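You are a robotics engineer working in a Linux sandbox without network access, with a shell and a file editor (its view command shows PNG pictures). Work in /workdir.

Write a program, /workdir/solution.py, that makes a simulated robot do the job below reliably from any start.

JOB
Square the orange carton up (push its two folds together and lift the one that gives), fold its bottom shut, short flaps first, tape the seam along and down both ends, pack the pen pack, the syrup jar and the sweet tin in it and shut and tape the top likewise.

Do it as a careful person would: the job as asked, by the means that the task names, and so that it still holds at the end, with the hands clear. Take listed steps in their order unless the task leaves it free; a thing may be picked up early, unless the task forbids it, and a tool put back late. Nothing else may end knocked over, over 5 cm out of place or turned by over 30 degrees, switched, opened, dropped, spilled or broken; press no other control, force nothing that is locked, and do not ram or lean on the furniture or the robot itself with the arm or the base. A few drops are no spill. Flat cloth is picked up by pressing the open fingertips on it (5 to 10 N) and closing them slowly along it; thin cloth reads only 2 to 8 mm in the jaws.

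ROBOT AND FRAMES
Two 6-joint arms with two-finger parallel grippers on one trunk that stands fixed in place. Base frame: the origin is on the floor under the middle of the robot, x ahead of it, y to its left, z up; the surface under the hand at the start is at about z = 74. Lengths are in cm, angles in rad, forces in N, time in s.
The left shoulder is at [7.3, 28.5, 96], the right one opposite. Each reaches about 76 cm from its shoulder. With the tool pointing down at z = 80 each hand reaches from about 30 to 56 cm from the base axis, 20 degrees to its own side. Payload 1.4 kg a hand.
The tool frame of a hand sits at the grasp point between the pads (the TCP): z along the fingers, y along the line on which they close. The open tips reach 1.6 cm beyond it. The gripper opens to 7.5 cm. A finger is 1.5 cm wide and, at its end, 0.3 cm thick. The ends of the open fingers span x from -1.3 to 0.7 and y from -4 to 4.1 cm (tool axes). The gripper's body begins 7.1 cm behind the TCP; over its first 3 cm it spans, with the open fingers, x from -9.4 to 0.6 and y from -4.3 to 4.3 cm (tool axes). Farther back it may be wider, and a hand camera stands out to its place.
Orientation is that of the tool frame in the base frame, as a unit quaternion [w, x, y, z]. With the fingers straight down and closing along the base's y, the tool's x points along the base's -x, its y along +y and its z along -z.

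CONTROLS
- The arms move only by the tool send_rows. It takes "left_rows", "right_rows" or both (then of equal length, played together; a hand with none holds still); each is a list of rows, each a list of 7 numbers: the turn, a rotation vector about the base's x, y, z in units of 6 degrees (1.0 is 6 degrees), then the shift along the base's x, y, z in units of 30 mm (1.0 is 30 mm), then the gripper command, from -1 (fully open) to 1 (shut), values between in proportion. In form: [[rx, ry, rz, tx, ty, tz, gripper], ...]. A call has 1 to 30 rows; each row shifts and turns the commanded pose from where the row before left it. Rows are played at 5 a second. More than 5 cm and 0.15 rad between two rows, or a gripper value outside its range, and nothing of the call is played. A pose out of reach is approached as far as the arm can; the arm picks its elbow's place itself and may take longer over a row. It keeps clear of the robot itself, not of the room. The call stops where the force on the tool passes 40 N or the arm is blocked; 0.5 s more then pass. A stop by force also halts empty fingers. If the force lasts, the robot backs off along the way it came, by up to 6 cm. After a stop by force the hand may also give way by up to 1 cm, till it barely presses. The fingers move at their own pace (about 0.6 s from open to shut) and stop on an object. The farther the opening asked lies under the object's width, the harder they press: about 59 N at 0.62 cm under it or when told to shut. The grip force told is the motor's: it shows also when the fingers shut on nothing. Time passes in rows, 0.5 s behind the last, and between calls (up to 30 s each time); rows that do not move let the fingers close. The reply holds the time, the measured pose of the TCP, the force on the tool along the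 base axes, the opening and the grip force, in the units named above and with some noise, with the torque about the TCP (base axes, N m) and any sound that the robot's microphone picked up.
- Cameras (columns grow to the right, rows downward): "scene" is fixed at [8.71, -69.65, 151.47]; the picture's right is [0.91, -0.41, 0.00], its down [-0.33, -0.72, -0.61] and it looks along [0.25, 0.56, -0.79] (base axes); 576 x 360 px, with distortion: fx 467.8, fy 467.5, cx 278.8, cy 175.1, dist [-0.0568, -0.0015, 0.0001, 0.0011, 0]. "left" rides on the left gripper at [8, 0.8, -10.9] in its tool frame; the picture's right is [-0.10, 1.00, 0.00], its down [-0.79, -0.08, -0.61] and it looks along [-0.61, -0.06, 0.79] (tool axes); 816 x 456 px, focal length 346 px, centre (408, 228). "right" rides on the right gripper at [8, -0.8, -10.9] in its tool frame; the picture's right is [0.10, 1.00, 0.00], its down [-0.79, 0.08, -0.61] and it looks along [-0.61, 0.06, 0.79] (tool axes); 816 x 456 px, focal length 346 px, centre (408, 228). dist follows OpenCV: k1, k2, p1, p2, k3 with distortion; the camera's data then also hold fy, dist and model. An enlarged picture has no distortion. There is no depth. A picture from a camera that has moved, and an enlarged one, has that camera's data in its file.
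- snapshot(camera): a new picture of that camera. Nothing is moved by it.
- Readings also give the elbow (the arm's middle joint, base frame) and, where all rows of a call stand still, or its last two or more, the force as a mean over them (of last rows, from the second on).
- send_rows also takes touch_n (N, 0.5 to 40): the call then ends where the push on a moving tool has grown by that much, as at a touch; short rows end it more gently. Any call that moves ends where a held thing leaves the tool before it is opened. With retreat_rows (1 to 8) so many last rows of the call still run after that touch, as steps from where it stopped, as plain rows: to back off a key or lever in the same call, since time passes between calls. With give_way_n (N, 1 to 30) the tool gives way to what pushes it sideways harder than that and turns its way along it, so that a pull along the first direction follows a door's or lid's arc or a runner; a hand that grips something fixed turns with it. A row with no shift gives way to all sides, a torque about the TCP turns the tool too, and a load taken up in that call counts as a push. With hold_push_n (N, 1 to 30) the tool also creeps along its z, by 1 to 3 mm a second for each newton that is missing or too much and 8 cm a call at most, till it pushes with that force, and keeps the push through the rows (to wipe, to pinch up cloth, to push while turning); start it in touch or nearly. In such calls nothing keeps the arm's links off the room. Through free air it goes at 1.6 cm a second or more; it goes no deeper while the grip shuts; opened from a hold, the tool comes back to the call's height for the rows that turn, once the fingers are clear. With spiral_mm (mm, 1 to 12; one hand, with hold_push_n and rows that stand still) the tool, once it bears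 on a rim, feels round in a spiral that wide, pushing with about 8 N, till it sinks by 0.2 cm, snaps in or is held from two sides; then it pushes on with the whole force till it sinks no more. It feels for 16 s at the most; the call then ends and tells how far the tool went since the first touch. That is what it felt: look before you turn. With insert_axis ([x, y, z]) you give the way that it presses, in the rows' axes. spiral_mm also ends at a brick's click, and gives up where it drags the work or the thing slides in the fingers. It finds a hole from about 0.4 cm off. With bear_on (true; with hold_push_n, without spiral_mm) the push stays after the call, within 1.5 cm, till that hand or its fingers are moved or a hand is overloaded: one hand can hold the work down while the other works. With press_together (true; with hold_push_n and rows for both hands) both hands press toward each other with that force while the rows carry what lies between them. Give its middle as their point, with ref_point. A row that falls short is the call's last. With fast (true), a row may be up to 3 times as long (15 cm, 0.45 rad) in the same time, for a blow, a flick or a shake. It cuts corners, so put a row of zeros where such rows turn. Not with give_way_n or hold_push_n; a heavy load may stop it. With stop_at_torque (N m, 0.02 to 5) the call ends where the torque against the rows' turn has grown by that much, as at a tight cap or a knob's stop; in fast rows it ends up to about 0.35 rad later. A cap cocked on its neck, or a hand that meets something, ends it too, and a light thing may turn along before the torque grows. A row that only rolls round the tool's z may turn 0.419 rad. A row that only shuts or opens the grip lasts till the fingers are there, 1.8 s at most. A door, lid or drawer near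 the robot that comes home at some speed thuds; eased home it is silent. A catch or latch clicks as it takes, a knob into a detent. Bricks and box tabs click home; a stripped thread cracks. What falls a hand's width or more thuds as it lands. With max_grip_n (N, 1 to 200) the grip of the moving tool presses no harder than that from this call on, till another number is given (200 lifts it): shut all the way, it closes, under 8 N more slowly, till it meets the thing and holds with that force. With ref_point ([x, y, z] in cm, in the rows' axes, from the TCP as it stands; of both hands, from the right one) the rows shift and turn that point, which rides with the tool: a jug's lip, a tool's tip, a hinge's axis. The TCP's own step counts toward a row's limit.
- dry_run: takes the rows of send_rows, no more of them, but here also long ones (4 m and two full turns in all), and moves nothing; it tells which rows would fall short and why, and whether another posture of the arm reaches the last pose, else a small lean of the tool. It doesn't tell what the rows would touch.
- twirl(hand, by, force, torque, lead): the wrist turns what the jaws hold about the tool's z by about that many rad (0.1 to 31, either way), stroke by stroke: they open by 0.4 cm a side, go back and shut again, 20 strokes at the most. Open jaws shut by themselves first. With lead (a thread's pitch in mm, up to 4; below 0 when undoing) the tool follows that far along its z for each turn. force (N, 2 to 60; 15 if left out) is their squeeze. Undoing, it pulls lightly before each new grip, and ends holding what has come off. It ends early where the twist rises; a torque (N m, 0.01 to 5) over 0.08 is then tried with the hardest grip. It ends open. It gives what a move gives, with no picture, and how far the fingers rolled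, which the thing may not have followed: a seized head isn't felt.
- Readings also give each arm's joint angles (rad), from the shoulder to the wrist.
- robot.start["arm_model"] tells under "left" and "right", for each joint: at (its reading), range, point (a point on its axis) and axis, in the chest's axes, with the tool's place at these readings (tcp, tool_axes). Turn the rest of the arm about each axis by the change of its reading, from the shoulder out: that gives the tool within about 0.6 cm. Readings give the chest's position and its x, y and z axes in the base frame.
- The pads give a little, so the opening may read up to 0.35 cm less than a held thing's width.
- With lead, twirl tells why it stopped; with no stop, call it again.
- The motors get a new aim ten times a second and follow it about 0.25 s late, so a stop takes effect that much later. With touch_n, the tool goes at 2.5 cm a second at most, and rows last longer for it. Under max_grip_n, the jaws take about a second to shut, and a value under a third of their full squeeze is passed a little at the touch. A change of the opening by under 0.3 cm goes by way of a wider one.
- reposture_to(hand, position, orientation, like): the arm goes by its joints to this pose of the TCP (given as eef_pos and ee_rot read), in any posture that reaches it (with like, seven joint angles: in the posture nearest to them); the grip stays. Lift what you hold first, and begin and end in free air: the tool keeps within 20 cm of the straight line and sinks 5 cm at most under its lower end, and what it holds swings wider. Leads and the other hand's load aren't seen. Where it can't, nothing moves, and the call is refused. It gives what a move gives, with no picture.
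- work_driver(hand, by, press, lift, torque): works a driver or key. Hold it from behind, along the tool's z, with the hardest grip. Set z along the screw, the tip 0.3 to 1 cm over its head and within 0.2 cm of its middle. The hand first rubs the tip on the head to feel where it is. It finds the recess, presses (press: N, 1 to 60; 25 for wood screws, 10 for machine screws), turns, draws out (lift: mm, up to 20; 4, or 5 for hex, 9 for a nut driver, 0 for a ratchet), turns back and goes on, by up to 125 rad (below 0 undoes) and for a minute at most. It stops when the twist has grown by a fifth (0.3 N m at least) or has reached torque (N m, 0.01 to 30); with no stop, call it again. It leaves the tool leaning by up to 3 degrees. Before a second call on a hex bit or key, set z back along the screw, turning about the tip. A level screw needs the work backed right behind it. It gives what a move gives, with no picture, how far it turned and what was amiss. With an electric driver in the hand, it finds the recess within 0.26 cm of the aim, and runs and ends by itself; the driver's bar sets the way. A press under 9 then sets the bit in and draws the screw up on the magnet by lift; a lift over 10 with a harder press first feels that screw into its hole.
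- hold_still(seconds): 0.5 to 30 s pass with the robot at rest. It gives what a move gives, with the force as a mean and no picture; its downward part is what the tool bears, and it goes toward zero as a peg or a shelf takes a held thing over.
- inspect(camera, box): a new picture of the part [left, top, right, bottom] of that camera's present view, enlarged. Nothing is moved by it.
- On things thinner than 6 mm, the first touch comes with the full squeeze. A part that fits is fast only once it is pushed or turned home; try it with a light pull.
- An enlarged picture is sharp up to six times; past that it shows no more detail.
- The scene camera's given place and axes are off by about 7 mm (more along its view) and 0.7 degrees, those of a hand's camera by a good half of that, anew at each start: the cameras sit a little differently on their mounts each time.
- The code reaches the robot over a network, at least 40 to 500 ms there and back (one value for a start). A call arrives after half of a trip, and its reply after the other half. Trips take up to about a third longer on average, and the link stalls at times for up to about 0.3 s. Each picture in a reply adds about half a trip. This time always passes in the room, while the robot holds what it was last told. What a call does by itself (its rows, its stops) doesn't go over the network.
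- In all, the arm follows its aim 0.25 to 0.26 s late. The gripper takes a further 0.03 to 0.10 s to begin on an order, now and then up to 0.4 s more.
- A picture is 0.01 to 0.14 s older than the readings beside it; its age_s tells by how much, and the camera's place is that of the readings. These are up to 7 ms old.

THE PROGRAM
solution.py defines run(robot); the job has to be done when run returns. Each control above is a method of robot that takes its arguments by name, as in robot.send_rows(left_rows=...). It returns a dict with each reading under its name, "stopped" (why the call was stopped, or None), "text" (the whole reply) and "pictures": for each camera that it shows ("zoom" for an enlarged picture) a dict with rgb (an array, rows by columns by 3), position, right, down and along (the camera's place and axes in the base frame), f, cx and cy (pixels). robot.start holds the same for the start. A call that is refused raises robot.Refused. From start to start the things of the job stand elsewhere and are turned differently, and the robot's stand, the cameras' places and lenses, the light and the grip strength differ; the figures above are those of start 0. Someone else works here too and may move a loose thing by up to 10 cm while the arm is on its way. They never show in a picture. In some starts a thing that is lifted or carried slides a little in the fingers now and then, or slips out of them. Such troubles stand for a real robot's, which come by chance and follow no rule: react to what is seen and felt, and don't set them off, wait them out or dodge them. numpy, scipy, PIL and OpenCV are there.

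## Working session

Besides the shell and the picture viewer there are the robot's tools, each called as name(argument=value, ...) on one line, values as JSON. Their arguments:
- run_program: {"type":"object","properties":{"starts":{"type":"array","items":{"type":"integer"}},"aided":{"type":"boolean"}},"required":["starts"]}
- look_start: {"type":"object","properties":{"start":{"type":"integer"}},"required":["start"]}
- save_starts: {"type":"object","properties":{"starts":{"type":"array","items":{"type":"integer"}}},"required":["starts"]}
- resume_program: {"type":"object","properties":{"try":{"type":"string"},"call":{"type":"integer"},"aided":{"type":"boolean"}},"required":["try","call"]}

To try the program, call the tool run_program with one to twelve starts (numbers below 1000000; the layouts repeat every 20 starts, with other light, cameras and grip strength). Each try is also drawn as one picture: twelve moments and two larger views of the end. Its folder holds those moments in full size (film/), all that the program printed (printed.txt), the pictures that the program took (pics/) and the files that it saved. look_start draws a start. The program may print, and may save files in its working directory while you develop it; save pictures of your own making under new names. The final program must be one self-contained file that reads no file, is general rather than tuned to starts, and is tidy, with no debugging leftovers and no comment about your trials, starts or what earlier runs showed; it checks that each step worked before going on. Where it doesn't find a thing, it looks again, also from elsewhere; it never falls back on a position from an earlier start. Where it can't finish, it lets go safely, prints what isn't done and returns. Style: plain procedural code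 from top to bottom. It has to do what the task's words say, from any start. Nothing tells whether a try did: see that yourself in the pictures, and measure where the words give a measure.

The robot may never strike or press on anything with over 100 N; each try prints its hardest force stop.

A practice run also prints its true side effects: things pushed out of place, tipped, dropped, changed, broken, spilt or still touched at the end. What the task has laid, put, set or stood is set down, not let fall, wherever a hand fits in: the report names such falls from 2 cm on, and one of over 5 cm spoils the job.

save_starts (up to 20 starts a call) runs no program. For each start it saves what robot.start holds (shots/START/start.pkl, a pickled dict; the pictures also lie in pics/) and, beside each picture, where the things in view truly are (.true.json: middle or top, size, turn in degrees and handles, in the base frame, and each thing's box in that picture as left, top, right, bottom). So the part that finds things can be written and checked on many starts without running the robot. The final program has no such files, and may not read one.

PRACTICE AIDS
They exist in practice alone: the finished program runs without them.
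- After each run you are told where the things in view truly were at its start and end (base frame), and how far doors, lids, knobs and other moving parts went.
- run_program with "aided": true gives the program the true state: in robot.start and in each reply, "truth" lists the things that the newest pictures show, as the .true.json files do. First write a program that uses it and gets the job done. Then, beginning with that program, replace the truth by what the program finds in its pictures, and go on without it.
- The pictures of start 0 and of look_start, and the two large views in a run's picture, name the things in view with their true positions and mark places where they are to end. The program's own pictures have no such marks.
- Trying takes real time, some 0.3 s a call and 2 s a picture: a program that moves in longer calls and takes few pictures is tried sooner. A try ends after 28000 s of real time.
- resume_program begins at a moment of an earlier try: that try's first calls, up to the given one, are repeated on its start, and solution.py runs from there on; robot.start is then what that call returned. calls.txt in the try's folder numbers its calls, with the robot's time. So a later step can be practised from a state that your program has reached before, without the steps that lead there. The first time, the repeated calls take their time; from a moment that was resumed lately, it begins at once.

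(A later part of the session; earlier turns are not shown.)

resume_program(try="038_start18", call=135, aided=true)

```text
start 18: the program ran to its end; ended at 283 s after 36 calls; force stops 0; side effects: kit gun is still touched; picture: runs/044_start18/film.png
truly, at the start (base frame, cm): orange carton middle [33.8, -3.1, 74.2], turned -76.0 degrees; pen pack middle [52.5, 2.1, 75.1], turned -57.0 degrees; orange carton inside top [29.0, -4.3, 81.8], turned -76.0 degrees; syrup jar middle [55.7, 31.8, 75.9], turned -92.0 degrees; sweet tin middle [44.6, 18.7, 75.4], turned 117.0 degrees; orange carton back wall middle [37.5, -17.7, 75.1], turned to 178.0 degrees (shut 90.0, open 0.0); orange carton back bottom flap middle [28.4, -20.0, 75.1], turned to 0.0 degrees (shut 90.0, open 0.0); orange carton front bottom flap middle [24.7, -5.4, 74.2], turned to 0.0 degrees (shut 90.0, open 0.0); orange carton left wall middle [33.1, -0.2, 74.8], turned to 2.0 degrees (shut 90.0, open 0.0); orange carton left bottom flap middle [24.3, -2.4, 74.8], turned to 0.0 degrees (shut 90.0, open 0.0); orange carton right wall middle [38.2, -20.6, 74.4], turned to 2.0 degrees (shut 90.0, open 0.0); orange carton right bottom flap middle [29.5, -22.8, 74.4], turned to -0.0 degrees (shut 90.0, open 0.0); orange carton back top flap middle [46.6, -15.4, 75.1], turned to 0.0 degrees (shut 90.0, open 0.0); orange carton front top flap middle [42.9, -0.8, 74.2], turned to 0.0 degrees (shut 90.0, open 0.0); orange carton left top flap middle [41.8, 2.0, 74.8], turned to 0.0 degrees (shut 90.0, open 0.0); orange carton right top flap middle [46.9, -18.4, 74.4], turned to -0.0 degrees (shut 90.0, open 0.0)
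truly, at the end (base frame, cm): orange carton middle [49.7, 26.9, 87.1], turned 149.0 degrees; pen pack middle [54.0, 2.2, 75.1], turned -69.0 degrees; orange carton inside top [45.8, 20.4, 92.1], turned 149.0 degrees; syrup jar middle [55.7, 31.8, 75.9], turned -92.0 degrees; red tape gun middle [20.1, 10.4, 121.3], turned -45.0 degrees; orange carton back top flap middle [41.8, 13.7, 77.8], turned to -0.6 degrees (shut 90.0, open 0.0); orange carton right top flap middle [36.6, 25.9, 78.1], turned to -1.5 degrees (shut 90.0, open 0.0); orange carton back wall middle [41.9, 13.7, 87.1], turned to 89.7 degrees (shut 90.0, open 0.0); orange carton right wall middle [36.7, 25.9, 87.1], turned to 90.3 degrees (shut 90.0, open 0.0); orange carton right bottom flap middle [40.0, 23.9, 92.3], turned to 90.5 degrees (shut 90.0, open 0.0); orange carton back bottom flap middle [43.5, 16.4, 95.0], turned to 53.3 degrees (shut 90.0, open 0.0); orange carton left bottom flap middle [51.7, 16.8, 92.0], turned to 93.8 degrees (shut 90.0, open 0.0); orange carton left top flap middle [54.9, 14.8, 78.1], turned to 0.4 degrees (shut 90.0, open 0.0); orange carton front bottom flap middle [48.2, 24.3, 95.0], turned to 53.0 degrees (shut 90.0, open 0.0); orange carton left wall middle [54.9, 14.8, 87.1], turned to 90.3 degrees (shut 90.0, open 0.0)
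truly, parts that move: orange carton back wall turns from 90 (shut) to 0 (open) degrees: 178 at the start, 89.1 to 178 on the way, 89.7 at the end; orange carton back bottom flap turns from 90 (shut) to 0 (open) degrees: 0 at the start, 0 to 90.5 on the way, 53.3 at the end; orange carton front bottom flap turns from 90 (shut) to 0 (open) degrees: 0 at the start, 0 to 90.4 on the way, 53 at the end; orange carton left wall turns from 90 (shut) to 0 (open) degrees: 2 at the start, 2 to 90.9 on the way, 90.3 at the end; orange carton left bottom flap turns from 90 (shut) to 0 (open) degrees: 0 at the start, 0 to 94 on the way, 93.8 at the end; orange carton right wall turns from 90 (shut) to 0 (open) degrees: 2 at the start, 2 to 90.9 on the way, 90.3 at the end; orange carton right bottom flap turns from 90 (shut) to 0 (open) degrees: -0 at the start, -0 to 92 on the way, 90.5 at the end; orange carton back top flap turns from 90 (shut) to 0 (open) degrees: 0 at the start, -2.1 to 0.9 on the way, -0.6 at the end
```

```bash
cd /workdir && ./lg; ./sheet - 4 -12 99 0.65
```

```text
room [np.float64(0.72), np.float64(-0.99)]
STOP None [('right hand out of reach, approached as far as the arm can', 'row 1 (row 1: the arm is stretched; short by 0.5 cm and 0.0 rad)')]
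[36.2  5.5 93.1] -18.0
137  L(30.3 7.3 94.2) F(-0.0 -0.1 -0.1) g4.94 R(51.3 0.6 118.7) F(-0.2 -0.2 -0.2) g2.17 bb=90 bt=1 fb=90 lb=94 rb=90 rw=87 C(39.0 12.6 87.1)162,90
139 up roller (11.2 1.9 2.5) th-10 F (-0.4 -0.3 -3.5) LF (0.2 0.2 -0.1) r90 l94 f90 b90 C (39.0 12.6 87.1) 162.0 90 [('heard', 'rip')]
140 top roller (6.9 0.3 1.9) th-11 F (-0.7 -0.6 -2.0) LF (0.1 0.2 0.2) r90 l94 f90 b90 C (39.0 12.6 87.1) 162.0 90 []
145 top roller (-9.9 1.8 2.7) th-54 F (-10.3 -11.3 2.6) LF (-14.9 -10.4 10.6) r92 l94 f54 b90 C (49.5 27.4 86.8) 151.0 88 []
STOP None [('right hand out of reach, approached as far as the arm can', "row 5 (row 5: the arm would meet the robot's body; short by 0.8 cm and 0.017 rad)")]
149 round roller (-8.6 1.2 4.6) th-58 F (2.2 1.2 -4.7) LF (-15.7 -9.4 28.2) r90 l94 f53 b53 C (49.6 26.9 87.1) 150.0 90 [('the left forearm leant on something, up to 8 N', '')]
STOP None [('right hand out of reach, approached as far as the arm can', "row 1 (row 1: the arm would meet the robot's body; short by 0.8 cm and 0.052 rad)")]
151 press roller (-8.5 1.2 5.1) th-59 F (2.1 1.0 -4.7) LF (-15.7 -9.4 28.2) r90 l94 f53 b53 C (49.6 26.9 87.1) 150.0 90 []
STOP None [('right hand out of reach, approached as far as the arm can', "row 1 (row 1: the arm would meet the robot's body; short by 0.8 cm and 0.017 rad)")]
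153 down roller (-8.4 1.2 5.1) th-59 F (2.2 1.2 -4.7) LF (-15.7 -9.4 28.2) r90 l94 f53 b53 C (49.6 26.9 87.1) 150.0 90 []
STOP None [('right hand out of reach, approached as far as the arm can', "row 1 (row 1: the arm would meet the robot's body; short by 0.9 cm and 0.017 rad)")]
155 down roller (-8.5 1.2 5.1) th-59 F (2.1 1.1 -4.6) LF (-15.7 -9.4 28.2) r90 l94 f53 b53 C (49.6 26.9 87.1) 150.0 90 []
STOP None [('right hand out of reach, approached as far as the arm can', "row 1 (row 1: the arm would meet the robot's body; short by 0.9 cm and 0.017 rad)")]
157 down roller (-8.5 1.2 5.1) th-59 F (2.1 1.1 -4.6) LF (-15.7 -9.4 28.2) r90 l94 f53 b53 C (49.6 26.9 87.1) 150.0 90 []
159 cut roller (-8.4 1.8 2.0) th-48 F (6.0 4.3 -13.9) LF (-14.2 -11.7 33.3) r90 l94 f53 b53 C (49.6 26.9 87.1) 150.0 90 [('the left forearm leant on something, up to 6 N', '')]
161 cut roller (-8.4 2.3 1.7) th-38 F (9.7 11.8 -17.7) LF (-12.6 -12.7 33.3) r90 l94 f53 b53 C (49.6 26.9 87.1) 150.0 90 [('the left forearm leant on something, up to 12 N', '')]
163 cut roller (-8.1 3.4 1.9) th-27 F (8.0 13.9 -18.3) LF (-12.5 -14.0 33.8) r90 l94 f53 b53 C (49.7 26.9 87.1) 149.0 90 [('the left forearm leant on something, up to 16 N', '')]
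165 cut roller (-8.1 5.0 2.2) th-17 F (4.9 13.4 -17.3) LF (-12.7 -12.4 35.3) r90 l94 f53 b53 C (49.7 26.9 87.1) 149.0 90 [('the left forearm leant on something, up to 8 N', '')]
167 off roller (-15.1 2.2 -3.1) th-11 F (-0.1 7.5 -10.4) LF (-14.8 -10.1 37.7) r90 l94 f53 b53 C (49.7 26.9 87.1) 149.0 90 [('the left forearm leant on something, up to 6 N', '')]
169 off roller (-19.4 1.8 -3.4) th-11 F (-0.3 7.2 -9.7) LF (-14.8 -10.1 37.7) r90 l94 f53 b53 C (49.7 26.9 87.1) 149.0 90 []
171 off roller (-17.8 2.0 13.9) th-15 F (0.3 6.0 -6.9) LF (-15.0 -10.0 36.8) r90 l94 f53 b53 C (49.7 26.9 87.1) 149.0 90 []
171 283.0 s inspect
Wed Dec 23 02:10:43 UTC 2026
/workdir/runs/044_start18 12
```

View /workdir/v/a.png

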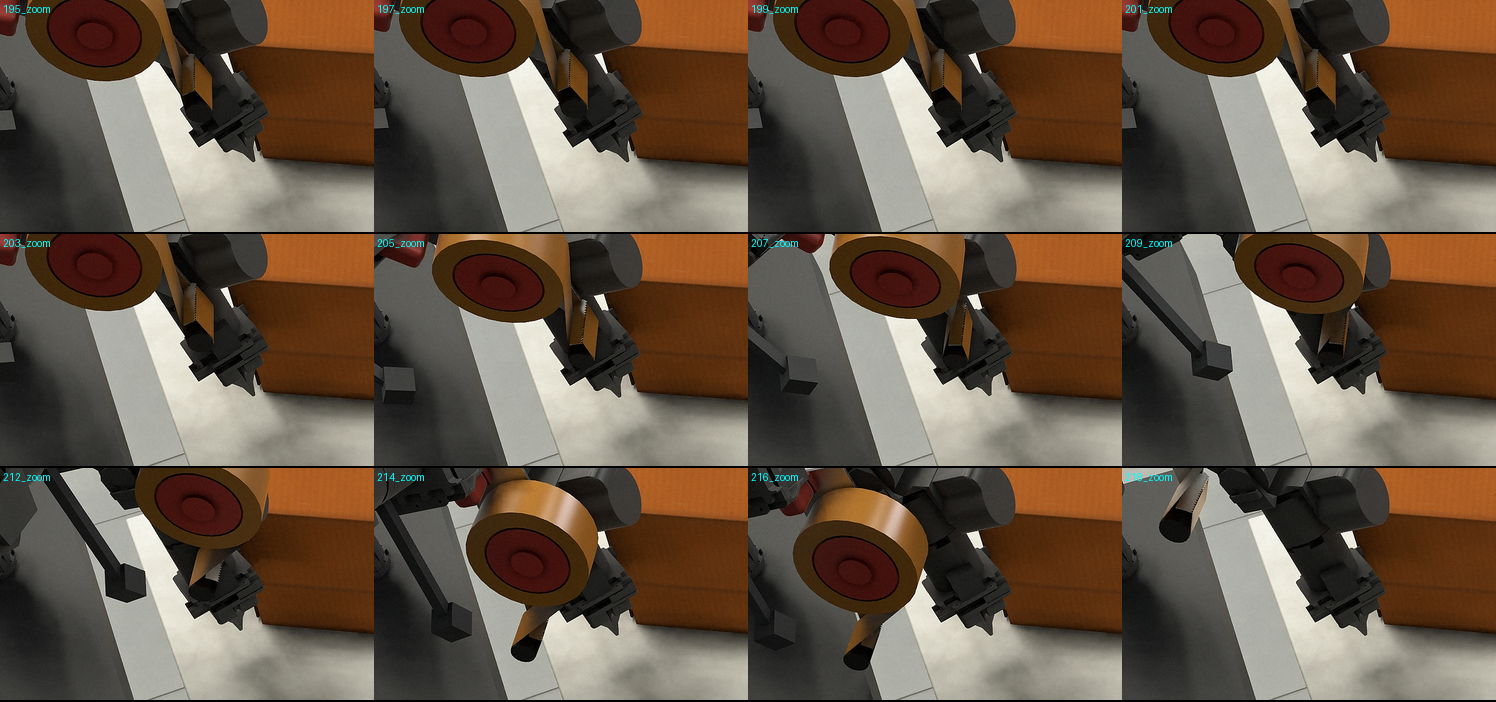

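```bash
cd /workdir && cat dev/kin.py && cat mk lg sheet && ls dev runs | head -100
```

```text
import numpy as np
from scipy.spatial.transform import Rotation

TABLE = 74.0
X, Y, Z = np.eye(3)
BASE = {"left": np.array([6.0, 30.0, 96.0]), "right": np.array([6.0, -30.0, 96.0])}
LOW = np.array([-2.58, -1.536, 0.035, -1.536, 0.035, -2.059])
HIGH = np.array([2.58, 2.059, 3.054, 1.536, 3.107, 2.059])
UPPER, FORE, BEND = 26.4, np.hypot(24.5, 6.0), np.arctan2(6.0, 24.5)


def vec(*a):
    return np.array(a, float)


def unit(v):
    return np.asarray(v, float) / np.linalg.norm(v)


def turn(axis, degrees):
    return Rotation.from_rotvec(unit(axis) * np.radians(degrees)).as_matrix()


def rotvec(R):
    return Rotation.from_matrix(R).as_rotvec()


def rotmat(v):
    return Rotation.from_rotvec(v).as_matrix()


def rot_y(a):
    return np.array([[np.cos(a), 0, np.sin(a)], [0, 1, 0], [-np.sin(a), 0, np.cos(a)]])


def rot_z(a):
    return np.array([[np.cos(a), -np.sin(a), 0], [np.sin(a), np.cos(a), 0], [0, 0, 1]])


def rot_x(a):
    return np.array([[1, 0, 0], [0, np.cos(a), -np.sin(a)], [0, np.sin(a), np.cos(a)]])


def aim(z, y):
    """Tool axes with the fingers along z that close along y."""
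    z = unit(z)
    y = unit(y - z * (z @ y))
    return np.column_stack([np.cross(y, z), y, z])


def fk(hand, q):
    R0 = rot_z(q[0])
    R3 = R0 @ rot_y(q[1] + q[2] + q[3])
    p = BASE[hand] + R0 @ (2 * X + rot_y(q[1]) @ Z * UPPER + rot_y(q[1] + q[2] - BEND) @ Z * FORE) + R3 @ Z * 7.4
    R = R3 @ rot_x(q[4] - np.pi / 2) @ rot_z(q[5])
    return p + R @ vec(4.4, 0, 16.63), R


def ik(hand, p, R):
    w = p - R @ vec(4.4, 0, 16.63) - BASE[hand]
    q0 = np.arctan2(w[1], w[0])
    M = rot_z(-q0) @ R
    pitch = np.arctan2(M[0, 2], M[2, 2]) % (2 * np.pi)
    if pitch > 5.2:
        pitch -= 2 * np.pi
    q4 = np.pi / 2 - np.arcsin(np.clip(M[1, 2], -1, 1))
    q5 = np.arctan2(M[1, 0], M[1, 1])
    r, h = np.hypot(w[0], w[1]) - 2 - 7.4 * np.sin(pitch), w[2] - 7.4 * np.cos(pitch)
    c = (r * r + h * h - UPPER ** 2 - FORE ** 2) / (2 * UPPER * FORE)
    knee = np.arccos(np.clip(c, -1, 1)) if c < 1 else -np.sqrt(2 * (c - 1))
    q1 = np.arctan2(r, h) - np.arctan2(FORE * np.sin(max(knee, 0)), UPPER + FORE * np.cos(max(knee, 0)))
    return vec(q0, q1, knee + BEND, pitch - q1 - max(knee, 0) - BEND, q4, q5)


def room(hand, p, R):
    """How far (rad) the arm is from its nearest joint limit or from full stretch."""
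    q = ik(hand, p, R)
    return min((q - LOW).min(), (HIGH - q).min(), q[2] - BEND - 0.15)


def joints(hand, reply):
    q = np.delete(np.array(reply[hand + "_joint angles"], float), 2)
    if hand == "left":
        q = vec(-q[0], q[1], q[2], q[3], np.pi - q[4], -q[5])
    return q


def read_pose(hand, reply):
    w, x, y, z = reply[hand + "_ee_rot"]
    return np.array(reply[hand + "_eef_pos"], float), Rotation.from_quat([x, y, z, w]).as_matrix()


def jacobian(hand, q):
    p, R = fk(hand, q)
    columns = []
    for step in np.eye(6) * 1e-4:
        p1, R1 = fk(hand, q + step)
        columns.append(np.r_[p1 - p, rotvec(R1 @ R.T)] * 1e4)
    return np.column_stack(columns)


STIFF = vec(80, 80, 80, 10, 10, 10) * 100


def bearing(hand, p, R, force, at=None):
    """The pose to command so that the soft arm stands at (p, R) and pushes with that force at that point."""
    q = ik(hand, p, R)
    moment = np.zeros(3) if at is None else np.cross(at - p, force)
    p0, R0 = fk(hand, q)
    p1, R1 = fk(hand, np.clip(q + jacobian(hand, q).T @ np.r_[force, moment] / STIFF, LOW, HIGH))
    return p + p1 - p0, R1 @ R0.T @ R
#!/usr/bin/env python3
# mk [run call]: experiment from stdin -> solution.py
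import sys,glob,pickle,base64,ast
res=''
if len(sys.argv)>2:
    f=glob.glob('/workdir/runs/%03d_*/**/log.pkl'%int(sys.argv[1]),recursive=True)[0]
    e=[x for x in pickle.load(open(f,'rb')) if x['S']['n']==int(sys.argv[2])][-1]
    res=base64.b64encode(pickle.dumps(e['S'])).decode()
s=open('/workdir/dev/kin.py').read()+'\nRESUME=%r\n'%res+open('/workdir/dev/xlib.py').read()+sys.stdin.read()
ast.parse(s);open('/workdir/solution.py','w').write(s)
#!/bin/bash
cd /workdir; d=$(ls -d runs/* | sort -t/ -k2 -n | tail -1); [ -n "$1" ] && d=$(ls -d runs/$1_*); cat $(find $d -name log.txt); tail -n 8 $d/printed.txt; tail -1 $d/calls.txt; date
#!/usr/bin/env python3
import sys,glob,os
from PIL import Image,ImageDraw
# sheet [run-prefix|-] [cols] [from] [to] [scale] [filter]
a=sys.argv[1:]+[None]*6
d=sorted(glob.glob('/workdir/runs/*'),key=lambda s:int(os.path.basename(s).split('_')[0]))
d=d[-1] if a[0] in(None,'-') else [x for x in d if int(os.path.basename(x).split('_')[0])==int(a[0])][0]
cols=int(a[1] or 3);fs=[f for f in sorted(glob.glob(d+'/pics/*.png')) if not os.path.basename(f).startswith('000') and (a[5] or '') in os.path.basename(f)]
fs=fs[int(a[2] or 0):int(a[3] or 999)];sc=float(a[4] or 1);w,h=int(576*sc),int(360*sc)
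W=Image.new('RGB',(w*cols,h*((len(fs)+cols-1)//cols)))
for k,f in enumerate(fs):
    i=Image.open(f).convert('RGB');i=i.resize((w,int(i.height*w/i.width)),Image.LANCZOS);ImageDraw.Draw(i).text((3,3),os.path.basename(f)[:-4],fill=(0,255,255));W.paste(i,(k%cols*w,k//cols*h))
W.save('/workdir/v/a.png');print(d,len(fs))
dev:
camerr.py
fitbody.py
fitcol.py
geo.py
kin.py
kin0.py
reach1.py
reach2.py
reach3.py
s1.py
s2.py
s3.py
s4.py
sum.py
t.py
top.py
xlib.py

runs:
002_start1
003_start5
004_start5
005_start18
006_start18
007_start18
008_start18
009_start18
010_start18
011_start18
012_start4
013_start18
014_start18
015_start18
016_start3
017_start3
018_start3
019_start3
020_start3
021_start18
022_start18
023_start18
024_start18
025_start18
026_start18
027_start18
028_start18
029_start18
030_start18
031_start18
032_start18
033_start18
034_start18
035_start18
036_start18
037_start18
038_start18
039_start18
040_start18
041_start18
042_start18
043_start18
044_start18
```

```bash
cd /workdir && cat dev/xlib.py
```

```text
import time, pickle
np.set_printoptions(precision=1, suppress=True, linewidth=200)
S = {}
LOG = []
def say(*a):
    open('log.txt','a').write(' '.join(str(x) for x in a)+'\n')
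def begin(robot):
    S['robot'] = robot; S['truth'] = {}
    r = robot.start
    if RESUME:
        import base64
        S.update(pickle.loads(base64.b64decode(RESUME)));S['n']-=1;note(r);return
    S['scene']=r['pictures']['scene'];S['n']=-1
    note(r)
    S['cmd'] = {h: read_pose(h, r) for h in BASE}
    S['grip'] = {h: 1.0 if r[h+'_gripper_force']>5 else 1 - r[h + '_finger_gap'] / 3.75 for h in BASE}
def note(r):
    if 'left_eef_pos' in r: S['r'] = r
    S['seen']=set();S['n']+=1
    for t in r.get('truth', []):
        n=t['name'].replace('orange carton ', '');S['truth'][n] = t;S['seen'].add(n)
    LOG.append({k:v for k,v in r.items() if k!='pictures'}|{'S':{k:(dict(v) if isinstance(v,dict) else v) for k,v in S.items() if k not in('robot','r','scene')}|{'r':{k:v for k,v in S['r'].items() if k not in('pictures','truth','text','arm_model')},'scene':{k:v for k,v in S['scene'].items() if k!='rgb'}}})
    pickle.dump(LOG,open('log.pkl','wb'))
    return r
def pose(h): return read_pose(h, S['r'])
def sync(h): S['cmd'][h]=pose(h)
def state(tag='',hands=('left','right')):
    r=S['r'];T=S['truth']
    s=f"{S['n']} {tag} "
    for h in hands: s+=f"{h[0].upper()}{fmt(r[h+'_eef_pos'])} F{fmt(felt(h))} {'g'+str(r[h+'_finger_gap']) if 0<r[h+'_finger_gap']<7.4 else ''} "
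    s+=' '.join(''.join(w[0] for w in n.split()[:2])+f"={T[n]['now']:.0f}" for n in sorted(T) if 'now' in T[n] and n in S['seen'] and abs(T[n]['now'])>.5 and n not in('left wall','back wall'))
    if 'orange carton' in S['seen']: c=T['orange carton'];s+=f" C{fmt(c['centre'])}{c['yaw']:.0f},{c['tilt']}"
    pass
    for k in r:
        if 'sound' in k or 'heard' in k: s+=f' {k}:{r[k]}'
    say(s)
def follow(paths, **kw):
    n = max(len(p) for p in paths.values())
    for i in range(0, n, 30):
        args = {}
        for h, path in paths.items():
            rows = []
            for k in range(i, min(n, i + 30)):
                p, R, g = path[min(k, len(path) - 1)]
                p0, R0 = S['cmd'][h]
                rows.append([*map(float, rotvec(R @ R0.T) / np.radians(6)), *map(float, (p - p0) / 3), float(np.clip(g,-1,1))])
                S['cmd'][h] = (p, R); S['grip'][h] = g
            args[h + '_rows'] = rows
        r = note(S['robot'].send_rows(**args, **kw))
        short=[(k,r[k]) for k in r if 'out of reach' in k]
        if r['stopped'] or short:
            for h in paths: sync(h)
            say('STOP',r['stopped'],short)
            return r
    return r
def line(a, b, g, step=3, ang=.12, n=None):
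    w = rotvec(b[1] @ a[1].T)
    n = n or int(max(1, np.ceil(np.linalg.norm(b[0] - a[0]) / step), np.ceil(np.linalg.norm(w) / ang)))
    return [(a[0] + (b[0] - a[0]) * k / n, rotmat(w * k / n) @ a[1], g) for k in range(1, n + 1)]
def route(h, pts, gap=None, step=3, ang=.12):
    g = S['grip'][h] if gap is None else 1 - gap / 3.75
    a = S['cmd'][h]; out = []
    for p, R in pts:
        b = (a[0] if p is None else np.array(p, float), a[1] if R is None else R)
        out += line(a, b, g, step, ang); a = b
    m=min(room(h,p,R) for p,R,_ in out)
    if m<0: say('WARN room',h,round(m,2),ik(h,*a))
    return out
def go(h, p=None, R=None, gap=None, step=3, ang=.12, **kw):
    return follow({h: route(h, [(p, R)], gap, step, ang)}, **kw)
def by(h, d, **kw): return go(h, S['cmd'][h][0] + np.array(d, float), **kw)
def project(c, P):
    q = (np.atleast_2d(P) - c['position']) @ np.array([c['right'], c['down'], c['along']]).T
    return q[:, :2] / q[:, 2:] * c['f'] + [c['cx'], c['cy']]
def snap(cam='scene'):
    return note(S['robot'].snapshot(camera=cam))['pictures'][cam]
def zoom(p, size):
    if 'scene' not in S: S['scene'] = S['robot'].start.get('pictures',{}).get('scene') or snap()
    c = S['scene']; u, v = project(c, np.array(p, float))[0]; w = size * c['f'] / np.linalg.norm(p - c['position']) / 2
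    u=np.clip(u,w*1.6,576-w*1.6);v=np.clip(v,w,360-w)
    return note(S['robot'].inspect(camera='scene', box=[int(max(0,u - w * 1.6)), int(max(0,v - w)), int(min(576,u + w * 1.6)), int(min(360,v + w))]))['pictures']['zoom']
def down(yaw): return turn(Z, yaw) @ aim(-Z, Y)
def heading(deg): return vec(np.cos(np.radians(deg)), np.sin(np.radians(deg)), 0)
def felt(h, at=None):
    """force of the tool on the world from the give of the joints"""
    p,R=pose(h);q=joints(h,S['r']);J=jacobian(h,q);d=ik(h,*S['cmd'][h])-q
    r=np.zeros(3) if at is None else at-p
    Jp=J[:3]+np.cross(J[3:].T,r).T
    w=1/vec(70,110,110,8,8,8)
    return np.linalg.lstsq(Jp.T*w[:,None],d*STIFF*w,rcond=None)[0]
def tip(h): p,R=pose(h);return p+R[:,2]*1.6
def at(p,R): return (p-R[:,2]*1.6,R)
def fmt(v): return '('+' '.join('%.1f'%x for x in v)+')'
def mount(h):
    s=1 if h=='left' else -1
    r=unit([-.102*s,.995,0]);a=unit([-.609,-.0625*s,.79]);a=unit(a-r*(a@r))
    return vec(8,.8*s,-10.9),np.column_stack([r,np.cross(a,r),a])
def zoomh(h,p,size):
    P,R=pose(h);t,M=mount(h);q=(p-P-R@t)@(R@M);u,v=q[:2]/q[2]*346.4+[408,228];w=max(38,size*346.4/q[2]/2)
    u=np.clip(u,w*1.79,816-w*1.79);v=np.clip(v,w,456-w)
    return note(S['robot'].inspect(camera=h, box=[int(max(0,u - w * 1.79)), int(max(0,v - w)), int(min(816,u + w * 1.79)), int(min(456,v + w))]))['pictures']['zoom']
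ROLLER=vec(14.15,-5,0)
def gun_axes(fwd,theta):
    f=heading(fwd);t=np.radians(theta)
    gx=-Z*np.cos(t)+f*np.sin(t);gy=-Z*np.sin(t)-f*np.cos(t)
    return np.column_stack([gx,gy,np.cross(gx,gy)])
def gun_tool(p,Rg,grip,beta):
    "tool pose that puts the roller's middle at p"
    return p+Rg@(grip-ROLLER),Rg@turn(Y,-beta)@aim(-Z,Y)
def loaded(hand,p,R,loads):
    q=ik(hand,p,R);W=np.zeros(6)
    for f,a in loads: W+=np.r_[f,np.cross(a-p,f)]
    p0,R0=fk(hand,q);p1,R1=fk(hand,np.clip(q+jacobian(hand,q).T@W/STIFF,LOW,HIGH))
    return p+p1-p0,R1@R0.T@R
def gun_cmd(p,Rg,grip,beta,F=np.zeros(3)):
    return loaded('right',*gun_tool(p,Rg,grip,beta),[(Z*4.3,p+Rg@(vec(2.5,-.3,0)-ROLLER)),(F,p)])
def gun_now(grip,beta):
    p,R=pose('right');Rg=R@(turn(Y,-beta)@aim(-Z,Y)).T
    return p-Rg@(grip-ROLLER),Rg
def gun_felt(grip,beta):
    h='right';a,Rg=gun_now(grip,beta)
    p,R=pose(h);q=joints(h,S['r']);J=jacobian(h,q);d=(ik(h,*S['cmd'][h])-q)*STIFF
    d-=J.T@np.r_[Z*4.3,np.cross(a+Rg@(vec(2.5,-.3,0)-ROLLER)-p,Z*4.3)]
    Jp=J[:3]+np.cross(J[3:].T,a-p).T;w=1/vec(70,110,110,8,8,8)
    return np.linalg.lstsq(Jp.T*w[:,None],d*w,rcond=None)[0]
def extra():
    return [l for l in S['r']['text'].split('\n') if not l.startswith(('left_','right_','time_s','chest'))]
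def clamp_axes(h,u,phi,gam=52):
    if h=='left': return aim(u*np.sin(1.0)-Z*np.cos(1.0),-u)
    n=u if h=='left' else -u;v=np.cross(Z,u);d=v*np.cos(np.radians(phi))-Z*np.sin(np.radians(phi))
    z=n*np.sin(np.radians(gam))+d*np.cos(np.radians(gam));x=unit(n-z*(n@z))
    return np.column_stack([x,np.cross(z,x),z])
def clamp_pose(h,c,yaw,phi,half,F):
    u=heading(yaw);n=u if h=='left' else -u;R=clamp_axes(h,u,phi);p=c-n*half
    return bearing(h,p-R@vec(.6*(h=='right'),0,1.6),R,n*F+Z*min(F,.4),p)
def clamp(steps,gaps=(0,6),step=2,ang=.1):
    P={'left':[],'right':[]};a=dict(S['cmd'])
    for s in steps:
        b={h:clamp_pose(h,*s) for h in P}
        n=max(len(line(a[h],b[h],0,step,ang)) for h in P)
        for h,g in zip(P,gaps):P[h]+=line(a[h],b[h],1-g/3.75,n=n)
        a=b
    say('room',[round(min(room(h,p,R) for p,R,_ in P[h]),2) for h in P])
    return follow(P)
def leaned(yaw,t): return turn(heading(yaw+90),-t)@down(yaw)
def least_lean(h,p,yaw,lo=0):
    for t in range(lo,80,2):
        if room(h,*at(p,leaned(yaw,t)))>.15: return t
    say('no lean',p);return 60
def flaps(w='bottom'): return ' '.join(f"{k[0]}{S['truth'][k+' '+w+' flap']['now']:.0f}"+('' if k+' '+w+' flap' in S['seen'] else '?') for k in('right','left','front','back'))
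def resync(h):
    by(h,[0,0,.3]);by(h,[0,0,-.3]);sync(h)

def slant(way,lean,yaw): return turn(heading(way+90),-lean)@down(yaw)
def both(steps,gaps=None,step=3,ang=.12,**kw):
    "steps: list of {hand:(p,R)}"
    hs=[h for h in BASE if any(h in s for s in steps)];P={h:[] for h in hs};a=dict(S['cmd'])
    for s in steps:
        b={h:s.get(h,a[h]) for h in hs};n=max(len(line(a[h],b[h],0,step,ang)) for h in hs)
        for h in hs: P[h]+=line(a[h],b[h],1-gaps[h]/3.75 if gaps and h in gaps else S['grip'][h],n=n)
        a=b
    m=[round(min(room(h,p,R) for p,R,_ in P[h]),2) for h in P]
    if min(m)<.05: say('room',m)
    return follow(P,**kw)
def swing(goals,gaps=None):
    "joint-space move"
    q0={h:ik(h,*S['cmd'][h]) for h in goals};q1={h:ik(h,*goals[h]) for h in goals}
    n=int(max(np.abs(q1[h]-q0[h]).max() for h in goals)/.1)+1
    return both([{h:fk(h,q0[h]+(q1[h]-q0[h])*k/n) for h in goals} for k in range(1,n+1)],gaps,step=4.5,ang=.145)
def boxpose():
    "centre (z of the long flaps' hinge) and seam heading from the truth"
    T=S['truth'];a=vec(*T['orange carton']['centre']);b=vec(*T['back wall']['centre'])
    if not {'orange carton','back wall'}<=S['seen']: say('stale box')
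    return (a+b)/2+Z*5.55,(T['orange carton']['yaw']+70)%180-70
def over(H,n,a,r): return H+r*(Z*np.cos(np.radians(a))+n*np.sin(np.radians(a)))
def push(h,p,R,F): return bearing(h,*at(p,R),F,p)
def flap_cmd(h,H,n,a,r,F,R): return push(h,over(H,n,a,r),R,over(0,n,a+90,F))
AWAY={'right':fk('right',vec(-.3,-.9,2.2,1.3,1.57,0)),'left':fk('left',vec(0,-.9,2.2,1.3,1.57,0))}
def crease(sg,la,g=1.0,h='left'):
    snap();c,yaw=boxpose();s=heading(yaw);w=heading(yaw+90);H=c+s*sg*10.6-Z*.35+w*2;n=-s*sg
    R=turn(w,-la*sg)@turn(s,-22)@down(yaw-90);R0=turn(s,-12)@R
    y=R[:,1]*np.sign(R[:,1]@n)
    def inner(x,z,F=0,g=7.5): p=H+n*x+Z*z;return bearing(h,*at(p-y*g/2,R),-Z*F,p)
    swing({h:at(H+Z*9.5,R0)},{h:7.5})
    both([{h:inner(3.5,5.5)}])
    both([{h:inner(*a)} for a in((3.8,3.3,1),(4.7,1.8,4),(5,0,5),(4.7,-2,5),(4.2,-3.5,5))],step=1)
    P=[]
    for k in np.linspace(7.5,g,12): P+=[(*inner(min(k-.3,4.2),-3.5,3,k),1-k/3.75)]
    r=follow({h:P+P[-1:]*2},max_grip_n=25)
    if r['stopped']: follow({h:line(S['cmd'][h],P[-1],P[-1][2])+P[-1:]*4})
    snap();state(flaps(),[h])
    follow({h:[(*inner(min(k-.3,5),-3.3,1,k),1-k/3.75) for k in np.linspace(g,7.5,7)]})
    both([{h:inner(6,0)},{h:inner(6,3)},{h:at(H+Z*9.5,R0)}],{h:7.5});snap();state(flaps(),[h])
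def longflaps():
    snap();c,yaw=boxpose();w=heading(yaw+90);sg={'left':1,'right':-1}
    R={'left':slant(yaw-70,42,yaw),'right':slant(yaw+55,45,yaw-20)}
    def P(a,r,F=0): return {h:flap_cmd(h,c+w*sg[h]*7.8,-w*sg[h],a,r,F,R[h]) for h in R}
    swing(P(-20,11),{'left':0,'right':0});both([P(-30,7)],max_grip_n=200)
    both([P(-5,6),P(10,5.5,3),P(25,5.5,5)],step=1);snap();state(flaps())
    both([P(45,5.5,6),P(70,5.5,7)],step=1);snap();state(flaps())
    both([P(90,5.5,8)],step=1);zoom(c,36);state(flaps())
    both([P(60,5.5),P(30,6),P(0,9)],step=2)
    swing({'right':AWAY['right']},{'right':7.5});zoom(c,36);state(flaps(),[])
GRIP=vec(-5.5,-2,0)
def getgun(G,yaw,beta):
    h='right';Rg=turn(Z,yaw)
    p,R=gun_tool(G+Rg@ROLLER,Rg,GRIP,beta)
    swing({h:(p+Z*8,R)});go(h,p,R,step=1.5);go(h,gap=0);go(h)
    both([{h:gun_cmd(G+Rg@ROLLER+Z*z,Rg,GRIP,beta)} for z in(0,3,25)],step=2);state('lift',[h])
FLIP=turn(Y,-25)@aim(-Z,Y)@turn(Z,180)
def fgun(p,Rg,F=np.zeros(3),wt=4.3):
    return loaded('right',p+Rg@(GRIP-ROLLER),Rg@FLIP,[(Z*wt,p+Rg@(vec(2.5,-.3,0)-ROLLER)),(F,p)])
def fgun_now():
    h='right';p,R=pose(h);Rg=R@FLIP.T;a=p-Rg@(GRIP-ROLLER)
    q=joints(h,S['r']);J=jacobian(h,q);d=(ik(h,*S['cmd'][h])-q)*STIFF
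    d-=J.T@np.r_[Z*4.3,np.cross(a+Rg@(vec(2.5,-.3,0)-ROLLER)-p,Z*4.3)]
    Jp=J[:3]+np.cross(J[3:].T,a-p).T;w=1/vec(70,110,110,8,8,8)
    return a,Rg,np.linalg.lstsq(Jp.T*w[:,None],d*w,rcond=None)[0]
def gstate(tag,c,yaw):
    a,Rg,F=fgun_now();M=turn(Z,yaw);T=S['truth']
    say(S['n'],tag,'roller',fmt((a-c)@M),'th%.0f'%np.degrees(np.arctan2(-Rg[:,0]@M[:,0],-Rg[2,0])),'F',fmt(F@M),'LF',fmt(felt('left')@M),flaps(),'C',fmt(T['orange carton']['centre']),T['orange carton']['yaw'],T['orange carton']['tilt'],[(k,v) for k,v in S['r'].items() if not k.startswith(('left','right','time','chest','text','pictures','truth','stop'))])
```

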